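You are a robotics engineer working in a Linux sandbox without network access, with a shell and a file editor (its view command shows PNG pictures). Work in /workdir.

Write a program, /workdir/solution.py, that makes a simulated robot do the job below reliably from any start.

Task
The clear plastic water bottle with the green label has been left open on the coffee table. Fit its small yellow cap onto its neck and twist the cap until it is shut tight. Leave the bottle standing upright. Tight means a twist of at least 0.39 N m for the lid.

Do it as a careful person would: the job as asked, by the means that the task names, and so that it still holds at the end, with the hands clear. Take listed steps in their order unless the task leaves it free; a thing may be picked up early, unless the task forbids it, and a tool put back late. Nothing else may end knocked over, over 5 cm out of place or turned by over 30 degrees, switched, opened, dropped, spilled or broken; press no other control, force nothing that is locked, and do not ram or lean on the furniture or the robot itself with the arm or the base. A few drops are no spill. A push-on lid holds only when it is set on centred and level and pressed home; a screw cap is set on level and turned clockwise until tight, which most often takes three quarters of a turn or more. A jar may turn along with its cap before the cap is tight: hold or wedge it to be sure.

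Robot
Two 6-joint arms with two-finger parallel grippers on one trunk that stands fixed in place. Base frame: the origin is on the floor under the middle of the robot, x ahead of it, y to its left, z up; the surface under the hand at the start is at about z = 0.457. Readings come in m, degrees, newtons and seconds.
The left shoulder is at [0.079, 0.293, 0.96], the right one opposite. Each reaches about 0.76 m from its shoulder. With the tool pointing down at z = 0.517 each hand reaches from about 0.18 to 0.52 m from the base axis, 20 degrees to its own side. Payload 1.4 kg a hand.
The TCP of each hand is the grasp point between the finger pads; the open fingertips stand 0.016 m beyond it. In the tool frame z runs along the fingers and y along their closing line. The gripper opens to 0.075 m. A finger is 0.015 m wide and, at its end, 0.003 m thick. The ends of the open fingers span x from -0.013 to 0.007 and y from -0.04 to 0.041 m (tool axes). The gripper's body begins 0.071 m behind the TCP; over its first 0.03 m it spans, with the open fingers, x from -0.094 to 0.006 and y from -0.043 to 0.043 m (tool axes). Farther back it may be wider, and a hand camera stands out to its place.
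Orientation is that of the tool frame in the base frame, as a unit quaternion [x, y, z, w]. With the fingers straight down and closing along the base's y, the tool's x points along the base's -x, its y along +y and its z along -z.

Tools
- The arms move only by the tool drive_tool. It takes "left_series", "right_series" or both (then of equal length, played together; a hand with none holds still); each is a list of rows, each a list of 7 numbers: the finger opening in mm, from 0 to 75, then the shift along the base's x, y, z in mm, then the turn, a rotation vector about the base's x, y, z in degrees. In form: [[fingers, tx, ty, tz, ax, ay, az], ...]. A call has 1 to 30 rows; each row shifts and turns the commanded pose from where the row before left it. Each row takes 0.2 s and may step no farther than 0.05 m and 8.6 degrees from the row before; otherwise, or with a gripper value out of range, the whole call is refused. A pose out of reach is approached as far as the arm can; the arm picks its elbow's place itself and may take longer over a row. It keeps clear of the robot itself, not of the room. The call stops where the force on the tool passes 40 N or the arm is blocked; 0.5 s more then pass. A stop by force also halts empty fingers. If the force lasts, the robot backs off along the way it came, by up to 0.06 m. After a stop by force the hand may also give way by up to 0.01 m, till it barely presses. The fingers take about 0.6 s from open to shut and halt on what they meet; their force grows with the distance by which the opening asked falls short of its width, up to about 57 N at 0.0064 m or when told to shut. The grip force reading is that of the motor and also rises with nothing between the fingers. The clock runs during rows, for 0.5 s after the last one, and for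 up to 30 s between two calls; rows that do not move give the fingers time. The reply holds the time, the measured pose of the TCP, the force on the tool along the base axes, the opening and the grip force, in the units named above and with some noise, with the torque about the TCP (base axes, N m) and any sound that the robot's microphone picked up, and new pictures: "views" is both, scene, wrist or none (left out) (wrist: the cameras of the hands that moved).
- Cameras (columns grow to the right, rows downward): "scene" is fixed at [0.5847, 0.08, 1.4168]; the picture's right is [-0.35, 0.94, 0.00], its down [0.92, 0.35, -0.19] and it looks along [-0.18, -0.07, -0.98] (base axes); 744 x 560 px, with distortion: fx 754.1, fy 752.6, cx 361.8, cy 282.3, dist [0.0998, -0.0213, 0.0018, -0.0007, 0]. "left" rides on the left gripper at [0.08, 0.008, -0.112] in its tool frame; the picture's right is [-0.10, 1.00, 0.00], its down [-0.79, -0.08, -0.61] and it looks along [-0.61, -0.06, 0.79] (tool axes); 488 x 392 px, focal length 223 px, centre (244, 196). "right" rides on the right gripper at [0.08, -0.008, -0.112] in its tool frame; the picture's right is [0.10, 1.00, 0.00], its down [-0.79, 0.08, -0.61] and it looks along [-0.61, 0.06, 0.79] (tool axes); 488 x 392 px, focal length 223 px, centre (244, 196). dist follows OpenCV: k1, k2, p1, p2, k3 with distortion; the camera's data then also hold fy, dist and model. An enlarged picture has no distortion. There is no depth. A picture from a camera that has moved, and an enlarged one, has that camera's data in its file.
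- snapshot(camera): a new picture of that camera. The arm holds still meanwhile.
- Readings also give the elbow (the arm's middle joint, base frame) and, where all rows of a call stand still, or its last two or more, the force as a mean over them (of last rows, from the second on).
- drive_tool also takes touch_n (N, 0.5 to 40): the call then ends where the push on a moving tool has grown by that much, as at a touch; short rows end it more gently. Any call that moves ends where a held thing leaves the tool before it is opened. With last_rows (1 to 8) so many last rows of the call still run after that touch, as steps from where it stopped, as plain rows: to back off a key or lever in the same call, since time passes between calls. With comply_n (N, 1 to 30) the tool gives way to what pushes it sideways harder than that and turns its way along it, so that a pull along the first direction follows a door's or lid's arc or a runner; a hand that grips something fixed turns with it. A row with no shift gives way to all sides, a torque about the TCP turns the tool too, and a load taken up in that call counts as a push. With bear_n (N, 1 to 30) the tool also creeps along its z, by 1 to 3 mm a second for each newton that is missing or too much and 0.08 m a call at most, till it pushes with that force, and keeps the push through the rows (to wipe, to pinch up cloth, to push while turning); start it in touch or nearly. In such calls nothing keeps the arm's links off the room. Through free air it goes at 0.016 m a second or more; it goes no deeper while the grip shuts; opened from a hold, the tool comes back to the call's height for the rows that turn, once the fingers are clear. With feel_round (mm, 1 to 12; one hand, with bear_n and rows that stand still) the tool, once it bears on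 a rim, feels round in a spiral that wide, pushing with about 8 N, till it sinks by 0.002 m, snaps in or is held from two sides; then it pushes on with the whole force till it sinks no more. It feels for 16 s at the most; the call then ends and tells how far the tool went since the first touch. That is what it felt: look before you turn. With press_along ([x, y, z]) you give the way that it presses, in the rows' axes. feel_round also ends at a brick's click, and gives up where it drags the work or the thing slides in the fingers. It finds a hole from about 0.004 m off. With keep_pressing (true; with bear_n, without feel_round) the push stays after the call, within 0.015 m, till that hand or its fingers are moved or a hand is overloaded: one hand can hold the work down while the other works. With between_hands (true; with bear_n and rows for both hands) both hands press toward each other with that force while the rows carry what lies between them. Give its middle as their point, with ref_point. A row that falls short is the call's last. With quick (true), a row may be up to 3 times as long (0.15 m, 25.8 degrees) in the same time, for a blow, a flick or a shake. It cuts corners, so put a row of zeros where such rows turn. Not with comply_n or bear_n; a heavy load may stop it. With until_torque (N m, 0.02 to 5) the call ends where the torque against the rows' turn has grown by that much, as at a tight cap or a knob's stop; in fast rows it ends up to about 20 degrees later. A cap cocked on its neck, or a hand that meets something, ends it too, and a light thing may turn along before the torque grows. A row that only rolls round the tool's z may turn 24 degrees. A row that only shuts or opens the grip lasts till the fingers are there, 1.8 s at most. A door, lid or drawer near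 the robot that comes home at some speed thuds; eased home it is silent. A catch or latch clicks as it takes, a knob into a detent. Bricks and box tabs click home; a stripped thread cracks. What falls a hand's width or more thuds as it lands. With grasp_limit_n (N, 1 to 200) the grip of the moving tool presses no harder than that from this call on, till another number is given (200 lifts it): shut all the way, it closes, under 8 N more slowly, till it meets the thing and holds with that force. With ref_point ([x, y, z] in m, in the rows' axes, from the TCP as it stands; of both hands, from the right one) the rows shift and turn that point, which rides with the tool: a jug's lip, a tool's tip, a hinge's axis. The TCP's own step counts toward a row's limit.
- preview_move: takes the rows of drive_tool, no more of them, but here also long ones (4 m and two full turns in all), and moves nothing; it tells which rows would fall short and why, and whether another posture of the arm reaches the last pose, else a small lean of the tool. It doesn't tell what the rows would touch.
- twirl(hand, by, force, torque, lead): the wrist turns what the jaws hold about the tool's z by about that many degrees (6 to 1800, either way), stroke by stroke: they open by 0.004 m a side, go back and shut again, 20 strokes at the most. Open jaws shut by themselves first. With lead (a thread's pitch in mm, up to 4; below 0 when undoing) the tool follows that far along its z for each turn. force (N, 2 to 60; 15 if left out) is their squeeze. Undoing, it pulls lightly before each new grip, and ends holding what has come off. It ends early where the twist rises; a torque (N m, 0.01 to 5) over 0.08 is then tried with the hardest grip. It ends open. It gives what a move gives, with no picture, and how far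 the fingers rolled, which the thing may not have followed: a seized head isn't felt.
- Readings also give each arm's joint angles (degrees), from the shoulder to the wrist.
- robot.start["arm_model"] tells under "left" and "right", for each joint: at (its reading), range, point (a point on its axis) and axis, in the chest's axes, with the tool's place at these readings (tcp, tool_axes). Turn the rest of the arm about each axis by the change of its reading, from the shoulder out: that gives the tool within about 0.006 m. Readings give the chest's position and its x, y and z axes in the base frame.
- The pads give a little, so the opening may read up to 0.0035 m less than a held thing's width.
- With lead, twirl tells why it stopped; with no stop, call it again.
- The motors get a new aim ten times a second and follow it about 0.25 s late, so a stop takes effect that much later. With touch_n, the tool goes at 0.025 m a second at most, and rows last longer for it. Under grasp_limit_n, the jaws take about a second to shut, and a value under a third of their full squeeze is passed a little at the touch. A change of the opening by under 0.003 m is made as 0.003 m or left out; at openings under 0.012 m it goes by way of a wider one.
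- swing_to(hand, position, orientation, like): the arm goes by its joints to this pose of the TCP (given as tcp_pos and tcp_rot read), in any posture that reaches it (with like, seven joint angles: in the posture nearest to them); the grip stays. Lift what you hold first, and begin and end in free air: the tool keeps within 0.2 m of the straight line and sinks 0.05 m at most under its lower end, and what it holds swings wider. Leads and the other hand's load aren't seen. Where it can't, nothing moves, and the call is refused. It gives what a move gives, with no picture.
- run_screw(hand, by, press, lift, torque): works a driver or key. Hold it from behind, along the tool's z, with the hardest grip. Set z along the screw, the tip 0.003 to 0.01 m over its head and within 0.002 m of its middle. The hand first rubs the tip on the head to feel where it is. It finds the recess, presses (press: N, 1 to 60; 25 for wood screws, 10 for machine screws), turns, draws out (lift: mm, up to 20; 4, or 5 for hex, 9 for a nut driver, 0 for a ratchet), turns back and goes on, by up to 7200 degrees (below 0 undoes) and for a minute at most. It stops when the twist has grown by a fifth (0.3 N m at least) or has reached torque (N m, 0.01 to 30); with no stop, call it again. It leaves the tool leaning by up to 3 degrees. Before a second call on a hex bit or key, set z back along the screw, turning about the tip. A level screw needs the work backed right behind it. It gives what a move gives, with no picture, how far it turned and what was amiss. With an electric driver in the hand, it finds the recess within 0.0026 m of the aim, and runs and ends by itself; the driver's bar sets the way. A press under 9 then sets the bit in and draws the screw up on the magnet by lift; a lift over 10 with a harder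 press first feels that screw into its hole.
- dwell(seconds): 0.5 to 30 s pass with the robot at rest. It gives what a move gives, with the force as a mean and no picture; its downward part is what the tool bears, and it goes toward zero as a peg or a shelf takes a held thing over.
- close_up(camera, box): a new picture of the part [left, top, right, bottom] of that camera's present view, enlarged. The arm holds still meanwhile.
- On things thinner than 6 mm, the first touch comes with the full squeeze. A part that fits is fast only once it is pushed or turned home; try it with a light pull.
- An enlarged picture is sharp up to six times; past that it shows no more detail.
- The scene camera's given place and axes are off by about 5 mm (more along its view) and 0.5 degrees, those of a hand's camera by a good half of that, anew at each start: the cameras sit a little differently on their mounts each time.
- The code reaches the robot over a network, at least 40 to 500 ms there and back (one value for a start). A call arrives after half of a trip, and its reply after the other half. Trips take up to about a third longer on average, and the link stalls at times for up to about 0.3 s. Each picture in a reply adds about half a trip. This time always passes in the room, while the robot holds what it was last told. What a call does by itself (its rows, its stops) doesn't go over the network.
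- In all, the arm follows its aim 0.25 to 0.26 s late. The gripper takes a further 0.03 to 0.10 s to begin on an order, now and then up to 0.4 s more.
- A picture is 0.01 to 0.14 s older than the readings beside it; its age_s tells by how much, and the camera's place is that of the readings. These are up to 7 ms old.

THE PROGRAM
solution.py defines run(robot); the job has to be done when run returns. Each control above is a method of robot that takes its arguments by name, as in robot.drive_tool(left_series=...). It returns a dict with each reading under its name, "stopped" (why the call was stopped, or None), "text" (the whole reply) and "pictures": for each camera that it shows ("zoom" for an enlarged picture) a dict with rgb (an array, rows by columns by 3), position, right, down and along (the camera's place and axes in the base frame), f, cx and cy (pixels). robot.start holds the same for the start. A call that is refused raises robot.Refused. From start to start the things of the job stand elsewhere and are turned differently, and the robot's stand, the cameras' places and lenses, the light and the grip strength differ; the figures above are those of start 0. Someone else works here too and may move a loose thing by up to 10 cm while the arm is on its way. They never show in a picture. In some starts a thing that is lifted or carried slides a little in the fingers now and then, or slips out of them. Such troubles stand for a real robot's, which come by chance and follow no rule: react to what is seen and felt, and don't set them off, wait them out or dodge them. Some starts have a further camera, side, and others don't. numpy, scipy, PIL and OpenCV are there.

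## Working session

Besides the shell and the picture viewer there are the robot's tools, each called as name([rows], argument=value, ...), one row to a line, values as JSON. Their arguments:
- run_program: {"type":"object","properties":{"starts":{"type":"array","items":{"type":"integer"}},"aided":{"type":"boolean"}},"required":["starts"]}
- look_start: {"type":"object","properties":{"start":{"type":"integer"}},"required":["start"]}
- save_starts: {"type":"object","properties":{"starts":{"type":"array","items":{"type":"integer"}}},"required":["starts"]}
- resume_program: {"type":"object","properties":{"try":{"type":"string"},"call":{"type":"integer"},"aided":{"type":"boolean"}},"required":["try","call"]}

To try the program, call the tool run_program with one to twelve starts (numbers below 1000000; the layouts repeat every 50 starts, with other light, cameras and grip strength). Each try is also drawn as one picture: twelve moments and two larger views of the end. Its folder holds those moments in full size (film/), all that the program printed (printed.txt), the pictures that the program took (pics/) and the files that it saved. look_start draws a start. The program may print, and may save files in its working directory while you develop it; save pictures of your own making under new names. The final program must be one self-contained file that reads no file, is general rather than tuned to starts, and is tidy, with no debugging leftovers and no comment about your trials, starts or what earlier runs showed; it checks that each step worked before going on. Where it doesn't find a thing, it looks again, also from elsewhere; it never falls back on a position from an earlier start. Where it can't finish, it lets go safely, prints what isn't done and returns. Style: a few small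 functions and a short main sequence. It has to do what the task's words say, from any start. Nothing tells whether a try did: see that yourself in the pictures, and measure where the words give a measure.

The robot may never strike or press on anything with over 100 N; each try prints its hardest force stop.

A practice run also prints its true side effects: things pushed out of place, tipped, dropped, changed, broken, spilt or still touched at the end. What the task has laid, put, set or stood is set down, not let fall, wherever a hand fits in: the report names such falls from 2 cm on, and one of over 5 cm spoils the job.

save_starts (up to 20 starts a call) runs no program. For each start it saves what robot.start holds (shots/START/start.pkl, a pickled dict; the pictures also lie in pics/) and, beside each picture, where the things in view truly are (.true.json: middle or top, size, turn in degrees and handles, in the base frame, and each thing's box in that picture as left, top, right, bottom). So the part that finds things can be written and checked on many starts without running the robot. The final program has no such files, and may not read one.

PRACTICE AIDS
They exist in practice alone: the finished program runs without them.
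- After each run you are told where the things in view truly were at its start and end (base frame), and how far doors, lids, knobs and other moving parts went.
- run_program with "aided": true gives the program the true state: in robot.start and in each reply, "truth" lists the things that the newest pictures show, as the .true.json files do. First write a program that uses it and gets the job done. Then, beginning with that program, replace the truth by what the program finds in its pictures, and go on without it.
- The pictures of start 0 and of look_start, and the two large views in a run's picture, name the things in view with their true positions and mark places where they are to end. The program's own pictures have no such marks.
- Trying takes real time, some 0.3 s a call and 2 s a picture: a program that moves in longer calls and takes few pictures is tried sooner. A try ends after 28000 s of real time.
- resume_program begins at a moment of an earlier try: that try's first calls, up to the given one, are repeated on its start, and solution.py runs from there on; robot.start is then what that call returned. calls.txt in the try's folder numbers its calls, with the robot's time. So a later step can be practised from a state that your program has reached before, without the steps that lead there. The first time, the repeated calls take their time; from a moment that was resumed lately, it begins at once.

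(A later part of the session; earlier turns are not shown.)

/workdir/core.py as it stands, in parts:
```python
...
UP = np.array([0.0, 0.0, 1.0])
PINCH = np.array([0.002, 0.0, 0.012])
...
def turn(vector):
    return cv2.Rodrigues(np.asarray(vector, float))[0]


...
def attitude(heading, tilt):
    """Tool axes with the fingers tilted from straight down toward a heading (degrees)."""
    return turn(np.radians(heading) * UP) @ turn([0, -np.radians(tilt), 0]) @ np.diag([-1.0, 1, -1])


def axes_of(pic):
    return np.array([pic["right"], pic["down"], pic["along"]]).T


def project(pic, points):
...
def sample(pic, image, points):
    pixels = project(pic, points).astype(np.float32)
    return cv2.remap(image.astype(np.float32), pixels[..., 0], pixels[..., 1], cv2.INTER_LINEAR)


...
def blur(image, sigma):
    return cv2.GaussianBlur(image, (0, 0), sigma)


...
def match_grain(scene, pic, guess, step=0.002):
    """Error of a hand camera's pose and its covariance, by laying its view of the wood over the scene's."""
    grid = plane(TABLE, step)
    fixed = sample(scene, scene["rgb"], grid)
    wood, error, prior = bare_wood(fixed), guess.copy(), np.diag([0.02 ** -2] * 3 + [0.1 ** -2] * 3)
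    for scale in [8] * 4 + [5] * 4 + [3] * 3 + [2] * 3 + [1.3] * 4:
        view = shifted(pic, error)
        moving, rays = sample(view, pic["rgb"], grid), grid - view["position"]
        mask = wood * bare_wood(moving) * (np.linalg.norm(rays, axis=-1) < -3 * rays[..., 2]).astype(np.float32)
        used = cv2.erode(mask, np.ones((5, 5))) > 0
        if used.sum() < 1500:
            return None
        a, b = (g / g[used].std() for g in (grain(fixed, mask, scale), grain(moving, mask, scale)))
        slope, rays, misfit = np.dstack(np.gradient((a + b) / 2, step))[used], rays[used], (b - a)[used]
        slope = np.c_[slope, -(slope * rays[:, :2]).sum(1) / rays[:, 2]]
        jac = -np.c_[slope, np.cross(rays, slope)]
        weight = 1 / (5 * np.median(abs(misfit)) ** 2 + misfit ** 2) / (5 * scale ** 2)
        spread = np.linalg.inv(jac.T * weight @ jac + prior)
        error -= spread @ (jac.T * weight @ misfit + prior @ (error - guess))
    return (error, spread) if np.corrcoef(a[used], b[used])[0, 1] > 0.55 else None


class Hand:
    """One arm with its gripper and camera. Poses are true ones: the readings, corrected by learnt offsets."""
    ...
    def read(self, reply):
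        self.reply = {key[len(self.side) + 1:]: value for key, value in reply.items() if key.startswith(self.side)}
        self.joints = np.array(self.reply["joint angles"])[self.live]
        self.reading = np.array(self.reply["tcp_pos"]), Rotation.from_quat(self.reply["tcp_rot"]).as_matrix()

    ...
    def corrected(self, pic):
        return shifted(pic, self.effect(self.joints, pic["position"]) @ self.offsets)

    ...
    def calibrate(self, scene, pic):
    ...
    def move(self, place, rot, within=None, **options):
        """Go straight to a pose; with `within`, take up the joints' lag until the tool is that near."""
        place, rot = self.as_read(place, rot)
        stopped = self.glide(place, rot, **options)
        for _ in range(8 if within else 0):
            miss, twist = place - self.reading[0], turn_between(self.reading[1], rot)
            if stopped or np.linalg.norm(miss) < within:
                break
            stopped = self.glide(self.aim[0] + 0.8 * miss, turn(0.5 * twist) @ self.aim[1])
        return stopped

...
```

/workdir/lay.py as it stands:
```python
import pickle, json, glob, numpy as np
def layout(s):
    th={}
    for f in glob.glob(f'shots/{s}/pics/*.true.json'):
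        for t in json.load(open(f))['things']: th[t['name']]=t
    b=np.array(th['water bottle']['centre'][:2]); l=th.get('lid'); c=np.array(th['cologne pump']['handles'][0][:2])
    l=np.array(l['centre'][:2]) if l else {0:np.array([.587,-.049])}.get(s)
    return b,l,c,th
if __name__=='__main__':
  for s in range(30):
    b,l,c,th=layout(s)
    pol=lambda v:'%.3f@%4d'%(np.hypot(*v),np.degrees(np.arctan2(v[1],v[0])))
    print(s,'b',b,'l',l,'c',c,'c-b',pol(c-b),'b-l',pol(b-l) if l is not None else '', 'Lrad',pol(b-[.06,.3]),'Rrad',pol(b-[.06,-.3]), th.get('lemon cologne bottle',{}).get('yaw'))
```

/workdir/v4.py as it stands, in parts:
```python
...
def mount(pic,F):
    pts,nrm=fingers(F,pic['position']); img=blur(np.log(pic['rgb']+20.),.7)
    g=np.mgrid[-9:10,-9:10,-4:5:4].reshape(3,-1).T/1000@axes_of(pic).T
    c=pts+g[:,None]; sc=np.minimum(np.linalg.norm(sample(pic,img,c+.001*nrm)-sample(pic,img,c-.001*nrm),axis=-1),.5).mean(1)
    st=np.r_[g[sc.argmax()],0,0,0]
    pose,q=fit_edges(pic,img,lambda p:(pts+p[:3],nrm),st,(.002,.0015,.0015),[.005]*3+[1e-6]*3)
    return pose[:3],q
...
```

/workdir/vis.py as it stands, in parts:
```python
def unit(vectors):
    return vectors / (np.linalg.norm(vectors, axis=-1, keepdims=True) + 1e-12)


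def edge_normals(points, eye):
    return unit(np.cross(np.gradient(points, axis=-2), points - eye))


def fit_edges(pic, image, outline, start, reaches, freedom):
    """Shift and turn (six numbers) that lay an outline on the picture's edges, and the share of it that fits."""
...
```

View /workdir/m.png

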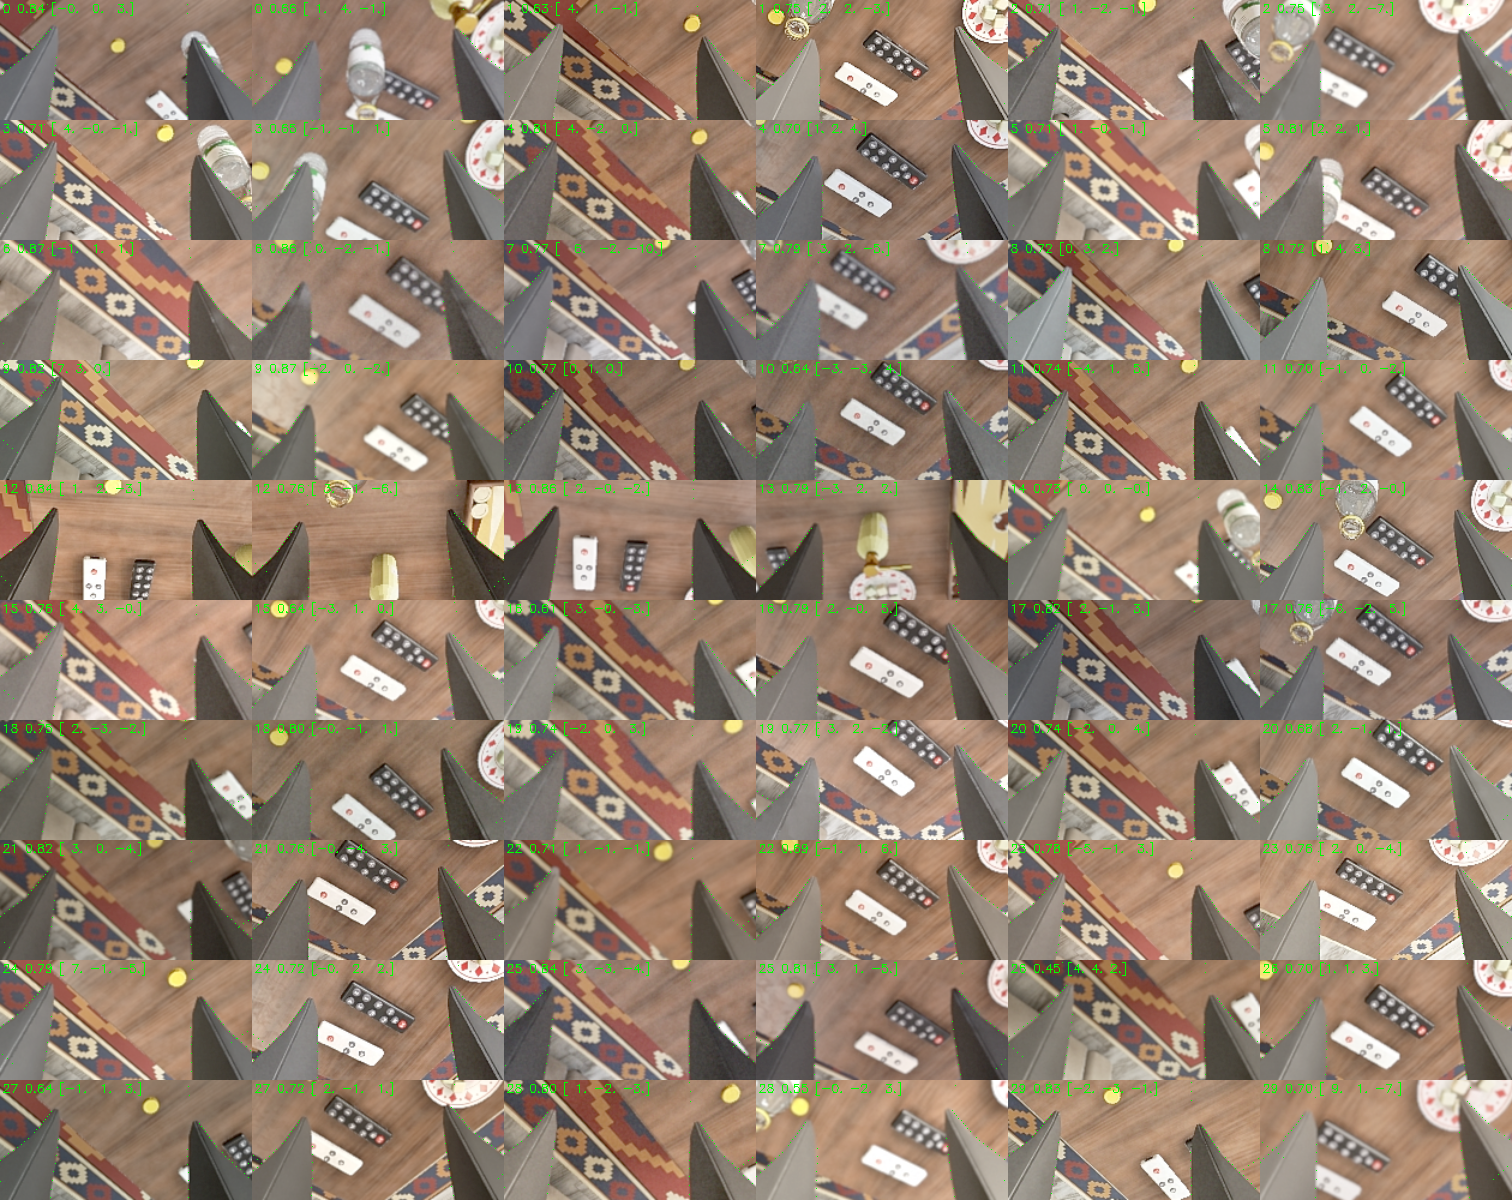

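```bash
cd /workdir; cat >> vis.py <<'EOF'


FINGER = np.array([[7, 54, -36], [7, 44.4, -13], [7, 39.6, 12], [-8, 37.5, 13], [-34.6, 37.5, -26]]) / 1000


def fit_fingers(pic, place, rot):
    """How far the open fingers appear from where they belong (tool axes), and how well they fit."""
    lines = [np.linspace(FINGER[k], FINGER[k + 1], 11)[1:-1][::-side] * [1, side, 1] for side in (1, -1) for k in (0, 1, 3)]
    lines, image = place + np.array(lines) @ rot.T, blur(np.log(pic["rgb"] + 20.0), 0.7)
    points, normals = lines.reshape(-1, 3), edge_normals(lines, pic["position"]).reshape(-1, 3)
    shifts = np.mgrid[-9:10, -9:10, -9:10:3].reshape(3, -1).T / 1000 @ axes_of(pic).T
    inner, outer = (sample(pic, image, points + shifts[:, None] + reach * normals) for reach in (-0.001, 0.001))
    best = shifts[np.linalg.norm(inner - outer, axis=-1).clip(0, 0.4).mean(1).argmax()]
    pose, share = fit_edges(pic, image, lambda pose: (points + pose[:3], normals), np.r_[best, 0, 0, 0],
                            (0.002, 0.0015, 0.0015), [0.005] * 3 + [1e-6] * 3)
    return pose[:3] @ rot, share


def rim(shape, centres, eye, axis=UP):
    """Outline points of a cap or collar as the eye sees it, and their outward normals."""
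    toward = (eye - centres)[..., None, :]
    near = unit(toward - (toward @ axis)[..., None] * axis)
    points, normals = [], []
    for first, last, low, high, count in shape["strokes"]:
        angles, levels = np.radians(np.linspace(first, last, count))[:, None], np.linspace(low, high, count)[:, None]
        spokes = np.cos(angles) * near + np.sin(angles) * np.cross(axis, near)
        line = centres[..., None, :] + (shape["radius"] - shape["fillet"]) * spokes + levels * axis
        normals.append(edge_normals(line, eye))
        points.append(line + shape["fillet"] * normals[-1])
    return np.concatenate(points, -2), np.concatenate(normals, -2)


def yellow(pic):
    red, green, blue = np.moveaxis(blur(pic["rgb"].astype(np.float32), 0.8), -1, 0)
    return green - blue - 0.3 * abs(red - 1.2 * green)


CAP = dict(radius=0.016, fillet=0.0015, strokes=[(80, -80, -0.0052, -0.0052, 20), (-85, -85, -0.004, 0.004, 6),
                                                 (-100, -260, 0.005, 0.005, 20), (85, 85, 0.004, -0.004, 6)])
RING = dict(radius=0.016, fillet=0.0005, strokes=[(85, -85, -0.0015, -0.0015, 24), (-85, -85, -0.001, 0.001, 5),
                                                  (-60, 60, 0.0015, 0.0015, 12), (85, 85, 0.001, -0.001, 5)])


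def fit_rim(pic, shape, centre, freedom, reaches=(0.003, 0.002, 0.0015, 0.001, 0.001), lean=(0, 0, 0)):
    return fit_edges(pic, yellow(pic), lambda pose: rim(shape, pose[:3], pic["position"], turn(pose[3:]) @ UP),
                     np.r_[centre, lean], reaches, freedom)
EOF
cat > v5.py <<'EOF'
import pickle, numpy as np, cv2, sys
exec(open('core.py').read()); exec(open('vis.py').read())
np.set_printoptions(suppress=True,precision=1,linewidth=200)
class Rb: pass
log=pickle.load(open('runs/008_start22/log.pkl','rb')); log6=pickle.load(open('runs/006_start22/log.pkl','rb'))
rb=Rb(); rb.start=log6[0][2]; sc=rb.start['pictures']['scene']
def draw(im,pic,shape,pose,col):
    pts,n=rim(shape,pose[:3],pic['position'],turn(pose[3:])@UP)
    for a,b in zip(project(pic,pts),project(pic,pts+.0007*n)):
        cv2.line(im,tuple(int(x) for x in (a+.5)*16),tuple(int(x) for x in (b+.5)*16),col,1,cv2.LINE_AA,4)
R=Hand(rb,'right'); R.calibrate(sc,rb.start['pictures']['right']); ims=[]; things={}
mt,q=fit_fingers(rb.start['pictures']['right'],*R.reading); print(mt*1000,q)
for i,(n,kw,o) in enumerate(log6):
    if 'right_tcp_pos' in o: R.read(o)
    for t in o.get('truth') or []: things[t['name']]=t
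    P=o.get('pictures') or {}
    if n=='snapshot' and i<7: R.calibrate(sc,P['right']); print(fit_fingers(P['right'],*R.reading)[0]*1000)
    if 'zoom' in P:
        pic=R.corrected(P['zoom']); p,Q=R.pose(); im=pic['rgb'].copy(); c=p+Q@(PINCH+mt)
        cp,q=fit_rim(pic,CAP,c,[.01]*3+[.1]*3,(.005,.003,.002,.0015,.001,.001)); draw(im,pic,CAP,cp,(0,255,0)); L=np.array(things['lid']['centre']); B=np.r_[things['water bottle']['centre'][:2],.657]
        print(i,'cap in tool',((cp[:3]-p)@Q-mt)*1000,np.degrees(cp[3:]),round(q,2),end=' ')
        if i>20:
            rp,q=fit_rim(pic,RING,cp[:3]+B-L,[.01]*3+[1e-4]*3,(.002,.002,.0015,.001,.001)); draw(im,pic,RING,rp,(0,0,255)); h=turn(np.radians(-52)*UP)
            print('cap-ring',h@(cp[:3]-rp[:3])*1000,'true',h@(L-B)*1000,round(q,2),rp[:3]*1000,end='')
        print(); ims.append(im[...,::-1])
cv2.imwrite('m.png',np.vstack([np.hstack(ims[i:i+3]) for i in (0,3)]) if len(ims)<9 else np.vstack([np.hstack(ims[i:i+3]) for i in (0,3,6)]))
EOF
python3 v5.py
```

```text
[ 0.1 -0.9 -1.1] 0.641128
[ 0.  -1.2 -3.3]
[-0.5 -1.1 -2.2]
16 cap in tool [ 4.1 -0.  11.3] [-0.5  1.2 -0.5] 0.76 
25 cap in tool [ 5.7 -0.  14.5] [-12.6   3.7   0.3] 0.66 cap-ring [ 0.4 -1.8 42.4] true [ 0.6 -0.8 44. ] 0.61 [369.4 105.1 658.1]
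30 cap in tool [ 4.7 -0.1 11.4] [ 0.6  0.2 -0.3] 0.79 cap-ring [-1.3 -1.  31.9] true [ 0.6 -0.8 31. ] 0.64 [369.2 105.2 658.3]
35 cap in tool [ 3.2 -0.7 11.4] [ 0.9  0.3 -0.3] 0.82 cap-ring [-1.  -0.5 26.3] true [ 0.  0. 25.] 0.64 [369.8 105.  658.9]
38 cap in tool [ 4.2 -0.2 11.2] [ 1.1  0.1 -0.1] 0.83 cap-ring [-1.2  0.  21.5] true [-0.6  0.8 21. ] 0.67 [368.9 104.7 659. ]
41 cap in tool [ 4.4  0.1 11.3] [ 1.1 -0.  -0.2] 0.81 cap-ring [ 0.5  0.  18.2] true [ 0.8  0.6 18. ] 0.78 [368.6 104.6 659. ]
44 cap in tool [ 4.6  0.  11.5] [ 1.4 -0.1 -0.3] 0.79 cap-ring [-0.5 -0.1 13.6] true [ 0.  0. 13.] 0.82 [368.5 104.6 658.8]
47 cap in tool [ 4.4  0.  11. ] [ 0.9  0.1 -0.1] 0.82 cap-ring [-0.2 -0.1 13.4] true [ 0.8  0.6 13. ] 0.79 [369.2 106.  659.1]
```

View /workdir/m.png

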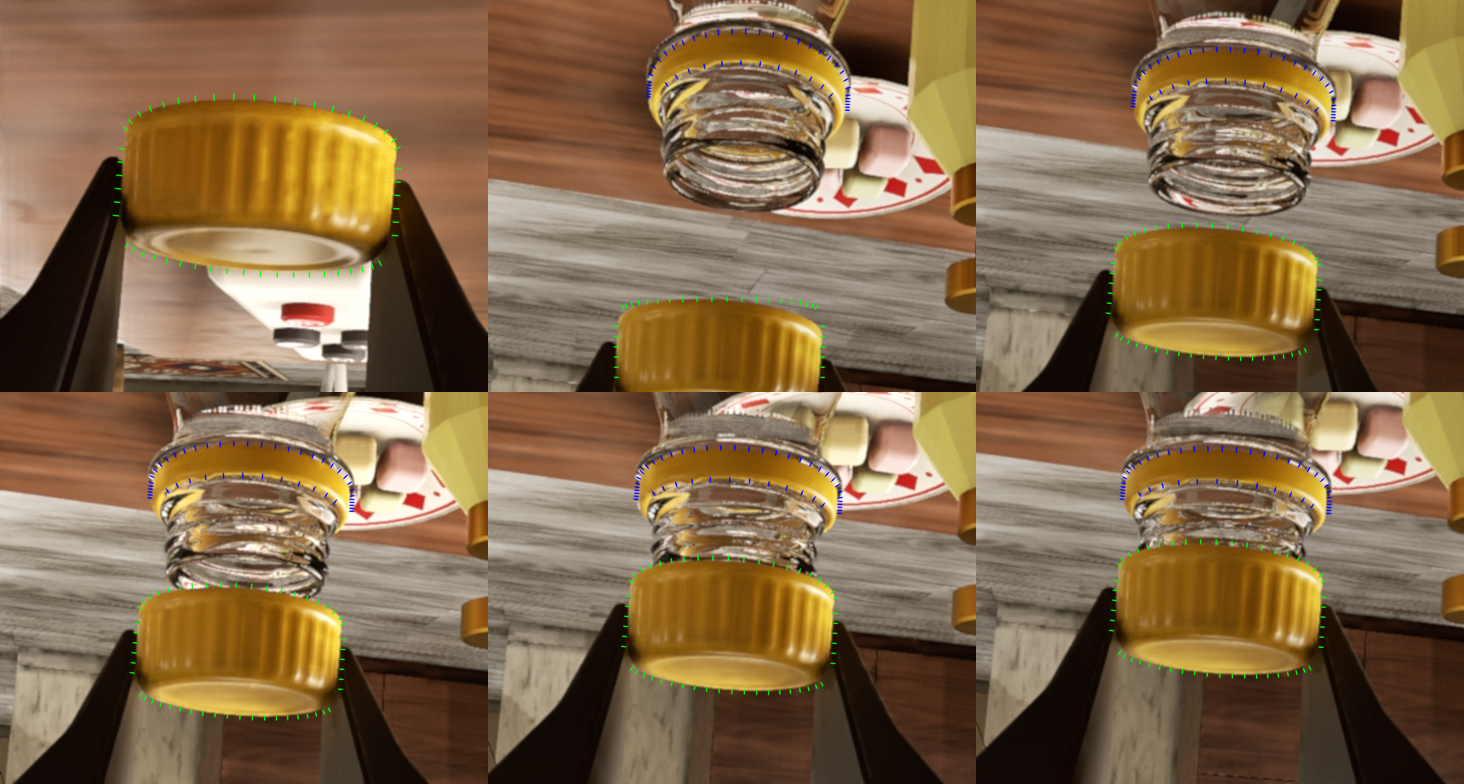

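```bash
cd /workdir; python3 - <<'EOF'
import pickle,numpy as np
from lay import layout
for s in range(30):
    b,l,c,th=layout(s); print(th['water bottle']['foot_top_z'],th['water bottle']['size'][0],end='; ')
st=pickle.load(open('shots/0/start.pkl','rb')); print(); print(st['arm_model']['right']); print(st['pictures']['right'].keys(), type(st['pictures']['right']['position']))
import collections
print(collections.Counter((tuple(np.round(pickle.load(open(f'shots/{s}/start.pkl','rb'))['chest position'],3))) for s in range(30)))
for s in range(0,30,3):
    st=pickle.load(open(f'shots/{s}/start.pkl','rb')); print(st['left_tcp_pos'],st['right_tcp_pos'],st['left_tcp_rot'],st['right_tcp_rot'])
EOF
cat runs/009_start22/notes.txt | cut -c1-200 | tail -32
```

```text
[0.457, 0.67] 0.064; [0.457, 0.67] 0.064; [0.457, 0.67] 0.064; [0.457, 0.67] 0.064; [0.457, 0.67] 0.064; [0.457, 0.67] 0.064; [0.457, 0.67] 0.064; [0.457, 0.67] 0.064; [0.457, 0.67] 0.064; [0.457, 0.67] 0.064; [0.457, 0.67] 0.064; [0.457, 0.67] 0.064; [0.457, 0.67] 0.064; [0.457, 0.67] 0.064; [0.457, 0.67] 0.064; [0.457, 0.67] 0.064; [0.457, 0.67] 0.064; [0.457, 0.67] 0.064; [0.457, 0.67] 0.064; [0.457, 0.67] 0.064; [0.457, 0.67] 0.064; [0.457, 0.67] 0.064; [0.457, 0.67] 0.064; [0.457, 0.67] 0.064; [0.457, 0.67] 0.064; [0.457, 0.67] 0.064; [0.457, 0.67] 0.064; [0.457, 0.67] 0.064; [0.457, 0.67] 0.064; [0.457, 0.67] 0.064; 
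{'at': [37.38, 27.75, 0.0, 86.0, 65.91, 89.52, 37.23], 'range': [[-148.0, 173.0], [-88.0, 118.0], [0.0, 0.0], [2.0, 175.0], [-88.0, 88.0], [2.0, 178.0], [-118.0, 118.0]], 'point': [[0.06, -0.3, -0.0409], [0.0759, -0.2878, 0.0], [0.0759, -0.2878, 0.0], [0.1736, -0.2132, 0.2336], [0.371, -0.0624, 0.1898], [0.4027, -0.0382, 0.1161], [0.3713, -0.0618, 0.0805]], 'axis': [[0.0, 0.0, 1.0], [-0.6071, 0.7947, 0.0], [0.0, 0.0, 0.0], [-0.6071, 0.7947, 0.0], [-0.6071, 0.7947, 0.0], [-0.7946, -0.6071, -0.0059], [-0.0004, 0.0102, -0.9999]], 'slides': [False, False, False, False, False, False, False], 'tcp': [0.3273, -0.0606, -0.0504], 'tool_axes': [[-1.0, -0.0027, 0.0004], [-0.0027, 0.9999, 0.0102], [-0.0004, 0.0102, -0.9999]]}
dict_keys(['position', 'right', 'down', 'along', 'f', 'cx', 'cy', 'age_s', 'rgb']) <class 'numpy.ndarray'>
Counter({(np.float64(-0.0), np.float64(-0.0), np.float64(0.96)): 30})
[0.3504, 0.1852, 0.8181] [0.3274, -0.0606, 0.9095] [0.0, 1.0, 0.003, 0.004] [-0.002, 1.0, 0.005, 0.0]
[0.4259, 0.169, 0.8054] [0.4131, -0.1563, 0.8355] [0.001, 1.0, 0.001, 0.006] [-0.001, 1.0, 0.001, -0.005]
[0.3845, 0.093, 0.8148] [0.4208, -0.2974, 0.8339] [0.003, 1.0, 0.001, 0.004] [0.001, 1.0, 0.003, 0.003]
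[0.3486, 0.1816, 0.8328] [0.3802, -0.1055, 0.8449] [0.001, 1.0, 0.005, -0.005] [-0.001, 1.0, 0.004, 0.002]
[0.3426, 0.2472, 0.8322] [0.3817, -0.0967, 0.8343] [0.0, 1.0, 0.003, 0.003] [-0.001, 1.0, 0.003, 0.0]
[0.344, 0.1953, 0.8636] [0.3827, -0.0932, 0.8611] [-0.001, 1.0, 0.002, 0.003] [-0.002, 1.0, 0.005, 0.0]
[0.37, 0.2169, 0.8361] [0.3786, -0.1078, 0.8519] [0.002, 1.0, -0.003, 0.004] [-0.001, 1.0, 0.003, -0.001]
[0.4243, 0.2272, 0.8687] [0.3668, -0.143, 0.8886] [0.001, 1.0, 0.004, 0.001] [-0.002, 1.0, 0.003, 0.0]
[0.4074, 0.1386, 0.8404] [0.3717, -0.2289, 0.8035] [0.001, 1.0, 0.001, 0.007] [0.0, 1.0, 0.005, 0.004]
[0.4191, 0.2951, 0.8784] [0.3859, -0.0841, 0.8486] [0.0, 1.0, 0.003, 0.001] [-0.003, 1.0, -0.002, 0.002]
107 turn 14 left pinch [376.3 100.8 668.7] lag [ 5.9 -4.1  1.1] [-1.2 -1.2  0.8] F [1.5, -2.1, 1.4] M [0.14, -0.02, 0.09] w 0.0304 30.7 | lid [0.369, 0.107, 0.668] 11.0 2 {} bot [0.37, 0.104, 0.564] -
107         R M [-0.08, -0.17, 0.07]
109 hard left pinch [376.2 100.8 668.7] lag [ 5.9 -4.1  1.1] [-1.1 -1.   0.7] F [-1.4, 0.6, 1.2] M [-0.05, -0.11, 0.07] w 0.03 51.9 | lid [0.369, 0.107, 0.668] 11.0 2 {} bot [0.37, 0.104, 0.564] -6.0 
110 az 11.7 lag 0.8 0.12 0.03 51.7 0.03 lid 8.0 0.668 bot -6.0 2
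111 az 8.7 lag 0.9 0.13 0.0 52.0 0.03 lid 5.0 0.668 bot -6.0 2
112 az 5.7 lag 1.4 0.2 -0.04 52.3 0.03 lid 3.0 0.668 bot -6.0 2
113 az 2.7 lag 1.8 0.28 -0.08 52.0 0.03 lid 0.0 0.668 bot -6.0 2
114 az -0.3 lag 2.4 0.33 -0.16 52.6 0.0304 lid -2.0 0.668 bot -6.0 2
115 az -3.3 lag 2.6 0.39 -0.23 51.9 0.0304 lid -5.0 0.668 bot -6.0 2
116 az -6.3 lag 3.3 0.5 -0.29 51.6 0.0304 lid -7.0 0.668 bot -6.0 2
117 az -9.3 lag 3.5 0.55 -0.29 51.3 0.03 lid -10.0 0.668 bot -7.0 2
118 az -12.3 lag 4.1 0.62 -0.37 51.4 0.03 lid -12.0 0.668 bot -7.0 2
119 az -15.3 lag 4.2 0.72 -0.51 51.6 0.03 lid -15.0 0.668 bot -7.0 2
120 az -18.3 lag 4.8 0.71 -0.47 51.5 0.03 lid -17.0 0.668 bot -7.0 2
121 az -21.3 lag 5.1 0.8 -0.57 51.7 0.03 lid -19.0 0.668 bot -7.0 2
122 az -24.3 lag 5.1 0.84 -0.56 51.5 0.03 lid -22.0 0.668 bot -7.0 2
123 az -27.3 lag 6.0 0.96 -0.72 52.1 0.03 lid -24.0 0.668 bot -7.0 2
124 az -30.3 lag 7.9 1.26 -0.97 51.4 0.03 lid -25.0 0.668 bot -8.0 2
125 az -33.3 lag 8.9 1.41 -1.13 51.2 0.03 lid -26.0 0.668 bot -9.0 3
126 az -39.3 lag 9.9 1.57 -1.28 50.7 0.03 lid -26.0 0.668 bot -9.0 3
127 az -45.3 lag 5.6 0.83 -0.69 42.9 0.0285 lid -26.0 0.668 bot -9.0 3
128 az -51.3 lag 4.1 0.51 -0.58 44.9 0.027 lid -25.0 0.668 bot -9.0 3
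129 az -57.3 lag 1.3 0.24 -0.29 51.1 0.0239 lid -25.0 0.668 bot -9.0 3
130 az -63.3 lag 0.3 0.17 -0.24 42.4 0.0201 lid -24.0 0.668 bot -8.0 3
131    STOP stopped in row 1 (left hand): the held thing left the tool; the commanded pose is now the measured one
131    TEXT ['stopped in row 1 (left hand): the held thing left the tool; the commanded pose is now the measured one']
131 az -69.3 lag 0.0 0.02 -0.07 37.7 0.0 lid -24.0 0.668 bot -8.0 3
132 az -75.3 lag -0.6 0.05 0.05 37.2 0.0 lid -24.0 0.668 bot -8.0 3
133 az -81.3 lag -0.7 0.07 0.11 37.9 0.0 lid -24.0 0.668 bot -8.0 3
134 az -87.3 lag -0.7 0.07 0.1 37.5 0.0 lid -24.0 0.668 bot -8.0 3
135 az -93.3 lag -0.4 0.09 0.15 37.1 0.0 lid -24.0 0.668 bot -8.0 3
```

```bash
cd /workdir; cat > main.py <<'EOF'
"""Fit the yellow cap on the water bottle and twist it tight.

One hand picks the cap and sets it on the neck, the right hand then holds the bottle, and the left hand twists.
Places are those of the scene camera's frame; each arm learns its own offsets to it from its pictures.
"""
from collections import namedtuple

import cv2
import numpy as np
from scipy.spatial.transform import Rotation

TABLE = 0.457
CRUISE = TABLE + 0.29
WAIST = TABLE + 0.103
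UP = np.array([0.0, 0.0, 1.0])
PINCH = np.array([0.002, 0.0, 0.012])
FINGER = np.array([[7, 54, -36], [7, 44.4, -13], [7, 39.6, 12], [-8, 37.5, 13], [-34.6, 37.5, -26]]) / 1000
ZONE = np.array([[x, y, TABLE + z] for x in (0.2, 0.72) for y in (-0.26, 0.32) for z in (0, 0.2)])
LOOKOUTS = [np.array([x, y, TABLE]) for x, y in ((0.52, -0.06), (0.46, 0.12), (0.34, 0.0))]
SEATED = 0.0133
TWIST = 0.6

# Outlines are strokes of (radius, first angle, last angle, first level, last level, points) in mm and degrees.
Shape = namedtuple("Shape", "name height fillet wall strokes")
CAP_SIDES = [(14.5, -85, -85, -4, 4, 6), (14.5, 85, 85, 4, -4, 6)]
CAP_TOP = [(14.5, -100, -260, 5, 5, 20)]
CAP = Shape("cap", TABLE + 0.0065, 0.0015, 0.004, CAP_SIDES + CAP_TOP + [(14.5, 80, -80, -5.2, -5.2, 20)])
CAPPED = Shape("cap on the bottle", TABLE + 0.213, 0.0015, 0.004, CAP_SIDES + CAP_TOP)
CAPPED_FROM_BELOW = Shape("cap on the bottle", TABLE + 0.213, 0.0015, 0.003, CAP_SIDES + [(14.5, -80, 80, 5, 5, 14)])
COLLAR = Shape("bottle", TABLE + 0.2, 0.0005, 0.0013, [
    (15.5, 88, -88, -1.5, -1.5, 24), (15.5, -85, -85, -1, 1.5, 4), (15.5, -92, -108, 1.5, 1.5, 3),
    (14.6, -60, 60, 1.5, 1.5, 14), (15.5, 108, 92, 1.5, 1.5, 3), (15.5, 85, 85, 1.5, -1, 4)])


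class Trouble(Exception):
    """A step did not work out."""


def unit(vectors):
    return vectors / (np.linalg.norm(vectors, axis=-1, keepdims=True) + 1e-12)


def turn(vector):
    return cv2.Rodrigues(np.asarray(vector, float))[0]


def turn_between(start, end):
    return Rotation.from_matrix(end @ start.T).as_rotvec()


def ahead(heading):
    return np.array([np.cos(np.radians(heading)), np.sin(np.radians(heading)), 0])


def at_height(place, height):
    return np.array([place[0], place[1], height])


def apart(first, second):
    return np.linalg.norm((first - second)[..., :2], axis=-1)


def attitude(heading, tilt):
    """Tool axes with the fingers tilted from straight down toward a heading (degrees)."""
    return turn(np.radians(heading) * UP) @ turn([0, -np.radians(tilt), 0]) @ np.diag([-1.0, 1, -1])


def axes_of(pic):
    return np.array([pic["right"], pic["down"], pic["along"]]).T


def posed(pic, position, axes):
    return dict(pic, position=position, right=axes[:, 0], down=axes[:, 1], along=axes[:, 2])


def shifted(pic, error):
    return posed(pic, pic["position"] + error[:3], turn(error[3:]) @ axes_of(pic))


def project(pic, points):
    local = (points - pic["position"]) @ axes_of(pic)
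    flat = local[..., :2] / np.maximum(local[..., 2:], 1e-3)
    if "dist" in pic:
        r2 = np.minimum(np.square(flat).sum(-1, keepdims=True), 4)
        flat = flat * (1 + pic["dist"][0] * r2 + pic["dist"][1] * r2 ** 2)
    return flat * [pic["f"], pic.get("fy", pic["f"])] + [pic["cx"] - 0.5, pic["cy"] - 0.5]


def sample(pic, image, points):
    pixels = project(pic, points).astype(np.float32)
    return cv2.remap(image.astype(np.float32), pixels[..., 0], pixels[..., 1], cv2.INTER_LINEAR)


def blur(image, sigma):
    return cv2.GaussianBlur(image.astype(np.float32), (0, 0), sigma)


def plane(middle, spread, step):
    x, y = np.mgrid[-spread:spread:step, -spread:spread:step]
    return middle + np.dstack([x, y, 0 * x])


def bare_wood(top_view):
    red, green, blue = np.moveaxis(blur(top_view, 1), -1, 0) + 1
    mask = (abs(red / green - 1.5) < 0.35) & (abs(green / blue - 1.38) < 0.33) & (red > 25)
    return cv2.erode(cv2.morphologyEx(mask.astype(np.float32), cv2.MORPH_OPEN, np.ones((15, 15))), np.ones((7, 7)))


def grain(top_view, mask, scale):
    shade = np.log(top_view.sum(-1) + 10) * mask
    return blur(shade, scale) / (blur(mask, scale) + 1e-3) - blur(shade, 4 * scale) / (blur(mask, 4 * scale) + 1e-3)


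def match_grain(scene, pic, step=0.002):
    """Error of a hand camera's pose and its covariance, by laying its view of the wood over the scene's."""
    grid = plane(at_height(ZONE.mean(0), TABLE), 0.34, step)
    fixed = sample(scene, scene["rgb"], grid)
    wood, error, prior = bare_wood(fixed), np.zeros(6), np.diag([0.02 ** -2] * 3 + [0.1 ** -2] * 3)
    for scale in [8] * 4 + [5] * 4 + [3] * 3 + [2] * 3 + [1.3] * 4:
        view = shifted(pic, error)
        moving, rays = sample(view, pic["rgb"], grid), grid - view["position"]
        mask = wood * bare_wood(moving) * (np.linalg.norm(rays, axis=-1) < -3 * rays[..., 2])
        used = cv2.erode(mask, np.ones((5, 5))) > 0
        if used.sum() < 1500:
            return None
        a, b = (g / g[used].std() for g in (grain(fixed, mask, scale), grain(moving, mask, scale)))
        slope, rays, misfit = np.dstack(np.gradient((a + b) / 2, step))[used], rays[used], (b - a)[used]
        slope = np.c_[slope, -(slope * rays[:, :2]).sum(1) / rays[:, 2]]
        jac = -np.c_[slope, np.cross(rays, slope)]
        weight = 1 / (5 * np.median(abs(misfit)) ** 2 + misfit ** 2) / (5 * scale ** 2)
        spread = np.linalg.inv(jac.T * weight @ jac + prior)
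        error -= spread @ (jac.T * weight @ misfit + prior @ error)
    return (error, spread) if np.corrcoef(a[used], b[used])[0, 1] > 0.55 else None


def edge_normals(lines, eye):
    return unit(np.cross(np.gradient(lines, axis=-2), lines - eye))


def fit_edges(pic, image, outline, start, reaches, freedom):
    """Place and turn (six numbers) that lay an outline on the picture's edges, and the share of it that fits."""
    pose, prior = np.array(start), np.diag(np.array(freedom) ** -2.0)
    for reach in reaches:
        points, normals = outline(pose)
        steps = np.linspace(-reach, reach, 25)
        fall = -np.gradient(sample(pic, image, points[:, None] + steps[:, None] * normals[:, None]), axis=1)
        fall = np.linalg.norm(fall, axis=-1) if image.ndim == 3 else fall.clip(0)
        peak = (fall - 0.6 * fall.max(1, keepdims=True)).clip(0) + 1e-9
        offset, trust = peak @ steps / peak.sum(1), np.minimum(fall.max(1) / (np.median(fall.max(1)) + 1e-9), 1)
        jac, step = np.c_[normals, np.cross(points - pose[:3], normals)], np.zeros(6)
        for _ in range(5):
            weight = trust / ((reach / 4) ** 2 + (offset - jac @ step) ** 2)
            step = np.linalg.solve(jac.T * weight @ jac + prior, jac.T @ (weight * offset) + prior @ (start - pose))
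        pose += step
    return pose, np.mean(trust * (abs(offset - jac @ step) < reach / 3))


def match_fingers(pic, place, rot):
    """How far the wide open fingers appear from where they belong, in the tool's axes."""
    lines = [np.linspace(*FINGER[k:k + 2], 11)[1:-1][::-side] * [1, side, 1] for side in (1, -1) for k in (0, 1, 3)]
    lines, image = place + (np.array(lines) - PINCH) @ rot.T, blur(np.log(pic["rgb"] + 20.0), 0.7)
    points, normals = lines.reshape(-1, 3), edge_normals(lines, pic["position"]).reshape(-1, 3)
    shifts = np.mgrid[-9:10, -9:10, -9:10:3].reshape(3, -1).T / 1000 @ axes_of(pic).T
    inner, outer = (sample(pic, image, points + shifts[:, None] + reach * normals) for reach in (-0.001, 0.001))
    best = shifts[np.linalg.norm(inner - outer, axis=-1).clip(0, 0.4).mean(1).argmax()]
    pose, share = fit_edges(pic, image, lambda pose: (points + pose[:3], normals), np.r_[best, 0, 0, 0],
                            (0.002, 0.0015, 0.0015), [0.005] * 3 + [1e-6] * 3)
    return pose[:3] @ rot if share > 0.55 else None


def outline_of(shape, centres, eye, axis=UP):
    """Points on the outline of a round shape as the eye sees it, and their outward normals."""
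    centres = centres[..., None, :]
    near = unit(eye - centres - ((eye - centres) @ axis)[..., None] * axis)
    lines = []
    for radius, first, last, low, high, count in shape.strokes:
        angles, levels = np.radians(np.linspace([first], [last], count)), np.linspace([low], [high], count)
        spokes = np.cos(angles) * near + np.sin(angles) * np.cross(axis, near)
        lines.append(centres + (radius * spokes + levels * axis) / 1000)
    normals = np.concatenate([edge_normals(line, eye) for line in lines], -2)
    return np.concatenate(lines, -2) + shape.fillet * normals, normals


def yellow(pic):
    red, green, blue = np.moveaxis(blur(pic["rgb"], 0.8), -1, 0)
    return green - blue - 0.3 * abs(red - 1.2 * green)


def likeness(pic, shape, centres):
    """For each centre, how far the shape there is yellow inside and not outside (0 to 1)."""
    image, scores = yellow(pic) / (blur(pic["rgb"][..., 1], 0.8) + 30), np.zeros(len(centres))
    front = centres + 0.015 * unit(at_height(pic["position"], centres[0, 2]) - centres)
    hopeful = np.flatnonzero(sample(pic, image, front.reshape(-1, 1, 3)) > 0.2)
    if len(hopeful):
        points, normals = outline_of(shape, centres[hopeful], pic["position"])
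        contrast = sample(pic, image, points - shape.wall * normals) - sample(pic, image, points + 0.0016 * normals)
        scores[hopeful] = (contrast / 0.3).clip(-0.3, 1).mean(1)
    return scores


def candidates(pic, shape, middle, spread):
    """The few likeliest centres of a shape at its usual height."""
    centres = plane(at_height(middle, shape.height), spread, 0.0015).reshape(-1, 3)
    scores = np.concatenate([likeness(pic, shape, part) for part in np.array_split(centres, len(centres) // 30000 + 1)])
    for _ in range(3):
        best = centres[scores.argmax()]
        if scores.max() > 0.3:
            yield best
        scores[apart(centres, best) < 0.03] = 0


def measure(pic, shape, guess, leaning=False):
    """Centre and lean of a shape that a close-up shows near the guess, or None."""
    centres = guess + np.mgrid[-10:11, -10:11].reshape(2, -1).T / 1000 @ axes_of(pic).T[:2]
    scores, pixel = likeness(pic, shape, centres), np.linalg.norm(guess - pic["position"]) / pic["f"]
    pose, share = fit_edges(
        pic, yellow(pic), lambda pose: outline_of(shape, pose[:3], pic["position"], turn(pose[3:]) @ UP),
        np.r_[centres[scores > scores.max() - 0.03].mean(0), 0, 0, 0],
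        np.maximum([0.003, 0.003, 0.002, 0.0015, 0.001, 0.001], 3 * pixel), [0.02] * 3 + [0.2 if leaning else 1e-6] * 3)
    return pose if share > 0.5 and scores.max() > 0.4 else None


class Camera:
    """The scene camera."""

    def __init__(self, robot, name):
        self.robot, self.name, self.first = robot, name, robot.start["pictures"][name]

    def corrected(self, pic):
        return pic

    def view(self):
        return self.first

    def look(self):
        return self.corrected(self.robot.snapshot(camera=self.name)["pictures"][self.name])

    def close_up(self, *places):
        """An enlarged picture of these places and a little around them."""
        view = self.view()
        corners = np.array([place + side * 0.024 * (view["right"] + view["down"]) for place in places for side in (1, -1)])
        pixels, size = project(view, corners), np.array(view["rgb"].shape[1::-1])
        half = size / 2 * np.clip((np.ptp(pixels, axis=0) / size).max(), 1 / 6, 0.98)
        middle = np.clip((pixels.min(0) + pixels.max(0)) / 2, half, size - half)
        box = [int(v) for v in (*(middle - half), *(middle + half))]
        return self.corrected(self.robot.close_up(camera=self.name, box=box)["pictures"]["zoom"])

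    def spot(self, pic, shape, middle, spread):
        """Where a shape is that shows in the picture, if a close-up bears out its outline and its height."""
        for guess in candidates(pic, shape, middle, spread):
            pose = measure(self.close_up(guess), shape, guess)
            if pose is not None and abs(pose[2] - shape.height) < 0.01 + 0.03 * abs(pic["position"][2] - shape.height):
                return pose[:3] if np.linalg.norm(guess - pic["position"]) < 0.28 else guess
        return None


class Hand(Camera):
    """An arm with its gripper and camera. Its place is that of the pinch point, corrected by the learnt offsets."""

    def __init__(self, robot, name):
        super().__init__(robot, name)
        model = {key: np.array(value, float) for key, value in robot.start["arm_model"][name].items()}
        chest, self.live = np.array(robot.start["chest position"]), np.linalg.norm(model["axis"], axis=1) > 0.5
        self.zero, self.limits, self.axes = (model[key][self.live] for key in ("at", "range", "axis"))
        self.pivots, self.home = model["point"][self.live] + chest, (model["tcp"] + chest, model["tool_axes"].T)
        self.offsets, self.doubt = np.zeros(12), np.diag(np.repeat([0.02, 0.04, 0.01, 0.0035], 3) ** 2)
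        self.read(robot.start)
        self.aim, self.opening = self.reading, 75
        place, rot = self.reading
        self.mount = rot.T @ (self.first["position"] - place), rot.T @ axes_of(self.first)

    def read(self, reply):
        self.reply = {key[len(self.name) + 1:]: value for key, value in reply.items() if key.startswith(self.name)}
        self.joints = np.array(self.reply["joint angles"])[self.live]
        self.reading = np.array(self.reply["tcp_pos"]), Rotation.from_quat(self.reply["tcp_rot"]).as_matrix()

    def forward(self, joints):
        """Place, axes and Jacobian of the TCP at these joint readings."""
        rot, shift, pivots, axes = np.eye(3), np.zeros(3), [], []
        for axis, pivot, angle in zip(self.axes, self.pivots, np.radians(joints - self.zero)):
            pivots.append(rot @ pivot + shift)
            axes.append(rot @ axis)
            rot = rot @ turn(axis * angle)
            shift = pivots[-1] - rot @ pivot
        place = rot @ self.home[0] + shift
        return place, rot @ self.home[1], np.vstack([np.cross(axes, place - pivots).T, np.transpose(axes)])

    def solve(self, place, rot):
        """Joint readings for a pose of the TCP, and the degrees left to a limit (below zero: the mm out of reach)."""
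        joints, weight = self.zero, np.array([1, 1, 1, 0.2, 0.2, 0.2])
        for _ in range(30):
            now, now_rot, jac = self.forward(joints)
            miss, jac = weight * np.r_[place - now, turn_between(now_rot, rot)], weight[:, None] * jac
            if np.linalg.norm(miss) < 3e-4:
                return joints, abs(joints[:, None] - self.limits).min()
            step = np.degrees(jac.T @ np.linalg.solve(jac @ jac.T + 3e-4 * np.eye(6), miss))
            joints = np.clip(joints + step / max(1, abs(step).max() / 25), *self.limits.T)
        return joints, -1000 * np.linalg.norm(miss)

    def bearing(self, place):
        return np.degrees(np.arctan2(*(place - self.pivots[0])[1::-1]))

    def ease(self, place, rot):
        """How well the arm reaches a pose with a little to spare: 8 at best, far below zero if not at all."""
        return min(self.solve(*self.as_read(place + 0.015 * ahead(self.bearing(place)), rot))[1], 8)

    def effect(self, joints, camera=None):
        """How the offsets (joints, arm's foot, camera mount) shift and turn the TCP or the camera."""
        place, rot, jac = self.forward(joints)
        if camera is not None:
            jac[:3] += np.cross(jac[3:].T, camera - place).T
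        return np.hstack([jac, np.eye(6, 3), np.eye(6, 3) @ rot * (camera is not None)])

    def pose(self):
        error = self.effect(self.joints) @ self.offsets
        rot = turn(error[3:]) @ self.reading[1]
        return self.reading[0] + error[:3] + rot @ PINCH, rot

    def as_read(self, place, rot):
        error = self.effect(self.solve(place - rot @ PINCH, rot)[0]) @ self.offsets
        return place - rot @ PINCH - error[:3], turn(-error[3:]) @ rot

    def corrected(self, pic):
        return shifted(pic, self.effect(self.joints, pic["position"]) @ self.offsets)

    def view(self):
        place, rot = self.reading
        return self.corrected(posed(self.first, place + rot @ self.mount[0], rot @ self.mount[1]))

    def learn(self, effect, surprise, noise):
        gain = self.doubt @ effect.T @ np.linalg.inv(effect @ self.doubt @ effect.T + noise)
        self.offsets, self.doubt = self.offsets + gain @ surprise, self.doubt - gain @ effect @ self.doubt

    def calibrate(self, table, pic):
        """Learn the offsets from a picture just taken; gives it back with its pose put right."""
        shift = match_fingers(self.view() | {"rgb": pic["rgb"]}, *self.pose()) if self.opening == 75 else None
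        if shift is not None:
            self.learn(np.eye(12)[9:], -shift, 0.001 ** 2 * np.eye(3))
        found = match_grain(table, self.view() | {"rgb": pic["rgb"]})
        if found:
            noise = 4 * found[1] + np.diag(np.repeat([0.0015, 0.004], 3) ** 2)
            self.learn(self.effect(self.joints, pic["position"]), found[0], noise)
        return self.view() | {"rgb": pic["rgb"]}

    def drive(self, aims, **options):
        """Send the commanded pose through these poses of the TCP, one row each; tells why it stopped, if it did."""
        for first in range(0, len(aims), 30):
            poses = [self.aim] + aims[first:first + 30]
            rows = [[float(v) for v in (self.opening, *1000 * (new[0] - old[0]), *np.degrees(turn_between(old[1], new[1])))]
                    for old, new in zip(poses, poses[1:])]
            reply = self.robot.drive_tool(**{self.name + "_series": rows}, **options)
            self.read(reply)
            self.aim = self.reading if reply["stopped"] else poses[-1]
            if reply["stopped"]:
                return reply["stopped"]
        return None

    def glide(self, place, rot, step=0.035):
        start, start_rot = self.aim
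        swing = turn_between(start_rot, rot)
        count = int(max(np.linalg.norm(place - start) / step, np.degrees(np.linalg.norm(swing)) / 8)) + 1
        stopped = self.drive([(start + (place - start) * k, turn(swing * k) @ start_rot)
                              for k in np.linspace(0, 1, count + 1)[1:]])
        if stopped:
            raise Trouble(stopped)

    def move(self, place, rot, within=None, step=0.035):
        """Go straight to a pose; with `within`, take up the joints' lag until the tool is that near."""
        place, rot = self.as_read(place, rot)
        self.glide(place, rot, step)
        for _ in range(7 if within else 0):
            miss, twist = place - self.reading[0], turn_between(self.reading[1], rot)
            if np.linalg.norm(miss) < within:
                break
            self.glide(place + np.clip(self.aim[0] - place + 0.8 * miss, -0.015, 0.015), turn(0.4 * twist) @ self.aim[1])

    def nudge(self, shift, step=0.035):
        self.glide(self.aim[0] + shift, self.aim[1], step)

    def rise(self):
        lacking = CRUISE - self.pose()[0][2]
        if lacking > 0.02:
            self.nudge(lacking * UP)

    def park(self):
        side = np.sign(self.pivots[0][1])
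        place = np.array([0.33, 0.33 * side, CRUISE + 0.1])
        if apart(self.pose()[0], place) > 0.04:
            self.rise()
            self.move(place, attitude(-40 * side, 5), step=0.045)

    def grip(self, opening, force=200):
        self.opening = opening
        self.drive([self.aim] * 2, grasp_limit_n=force)
        return self.reply["width"]

    def has_cap(self):
        return self.opening == 0 and 0.026 < self.reply["width"] < 0.037


class Job:
    """The steps of the task."""

    def __init__(self, robot):
        self.scene, self.left, self.right = Camera(robot, "scene"), Hand(robot, "left"), Hand(robot, "right")
        self.table = self.scene.first

    def prepare(self):
        for hand in (self.left, self.right):
            hand.calibrate(self.table, hand.first)
            hand.park()
        self.table = self.scene.close_up(*ZONE)
        self.left.calibrate(self.table, self.left.look())

    def travel(self, hand, place, rot):
        """Take a hand over the things on the table to a place high above them, with the other hand out of its way."""
        (self.left if hand is self.right else self.right).park()
        hand.rise()
        hand.move(place, rot)

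    def find(self, *shapes):
        """The first of these shapes that a hand sees, and its place. The scene camera tells where to look first."""
        pic = self.scene.close_up(*ZONE)
        guesses = [self.scene.spot(pic, shape, ZONE.mean(0), 0.32) for shape in shapes]
        for target in [guess for guess in guesses if guess is not None][:1] + LOOKOUTS:
            for hand in (self.right, self.left):
                heading, reach = hand.bearing(target), np.clip(apart(target, hand.pivots[0]) - 0.1, 0.27, 0.48)
                self.travel(hand, at_height(hand.pivots[0], CRUISE + 0.04) + reach * ahead(heading), attitude(heading, 10))
                pic = hand.calibrate(self.table, hand.look())
                for shape in shapes:
                    place = hand.spot(pic, shape, ZONE.mean(0), 0.32)
                    if place is not None:
                        return shape, place
        raise Trouble(f"the {shapes[-1].name} is not to be seen")

    def confirm(self, hand, shape, place):
        """Look at a thing from near by: its exact place, provided that it is still there."""
        seen = hand.spot(hand.calibrate(self.table, hand.look()), shape, place, 0.04)
        if seen is None or apart(seen, place) > 0.025:
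            raise Trouble(f"the {shape.name} is no longer where it was")
        return seen

    def pick_cap(self, neck):
        cap = self.find(CAP)[1]
        hand, heading, tilt = plan_pick((self.right, self.left), cap, neck)
        rot = attitude(heading, tilt)
        self.travel(hand, at_height(cap, CRUISE) - 0.02 * ahead(heading), rot)
        hand.opening = 55
        hand.move(cap + 0.07 * UP - 0.02 * ahead(heading), rot)
        take_cap(hand, CAP, self.confirm(hand, CAP, cap), rot, 20)
        hand.nudge(0.03 * UP, step=0.015)
        hand.rise()
        return hand

    def set_cap_on(self, hand, neck):
        heading = plan_side(hand, neck)
        rot = attitude(heading, hand.tilt)
        self.travel(hand, at_height(neck, CRUISE), rot)
        neck = self.confirm(hand, COLLAR, neck)
        for dither in (0, 0.0015, -0.0015, 0.003, -0.003):
            neck = hover_cap(hand, neck, rot, dither * ahead(heading))
            if lower_cap(hand, neck, dither * ahead(heading)):
                hand.grip(55)
                hand.nudge(-0.06 * rot[:, 2], step=0.02)
                return neck
        raise Trouble("the cap does not go over the neck")

    def hold_bottle(self, neck):
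        hand, heading = self.right, plan_side(self.right, neck)
        back, level = neck - 0.1 * ahead(heading), attitude(heading, 75)
        hand.opening = 75
        hand.move(back + 0.05 * UP, attitude(heading, 45))
        hand.move(at_height(back, WAIST), level, within=0.003)
        cap = self.confirm(hand, CAPPED_FROM_BELOW, neck)
        hand.move(at_height(cap, WAIST) - 0.05 * ahead(heading), level, within=0.0015)
        hand.move(at_height(cap, WAIST) + 0.012 * level[:, 2], level, within=0.0015, step=0.012)
        if not 0.052 < hand.grip(0, 28) < 0.068:
            raise Trouble("the bottle is not between the fingers")

    def tighten(self, neck):
        hand, cap = self.left, at_height(neck, CAPPED.height)
        tilt, sweep = plan_twist(hand, cap)
        rot, idle = attitude(hand.bearing(cap) + sweep, tilt), None
        hand.move(cap + 0.09 * UP, rot)
        cap = self.confirm(hand, CAPPED, cap)
        for _ in range(int(500 / sweep) + 2):
            cap = take_cap(hand, CAPPED, cap, rot, 42)
            if not swing(hand, *hand.pose(), -2 * sweep, until_torque=0.2):
                idle = twist_of(hand) if idle is None else idle
            elif wring(hand, idle or 0.1):
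                return
            hand.grip(55)
            hand.nudge(0.025 * UP)
            swing(hand, cap + 0.025 * UP, hand.pose()[1], None, to=rot)
        raise Trouble("the cap does not come tight")
EOF
```

```text
(no output)
```

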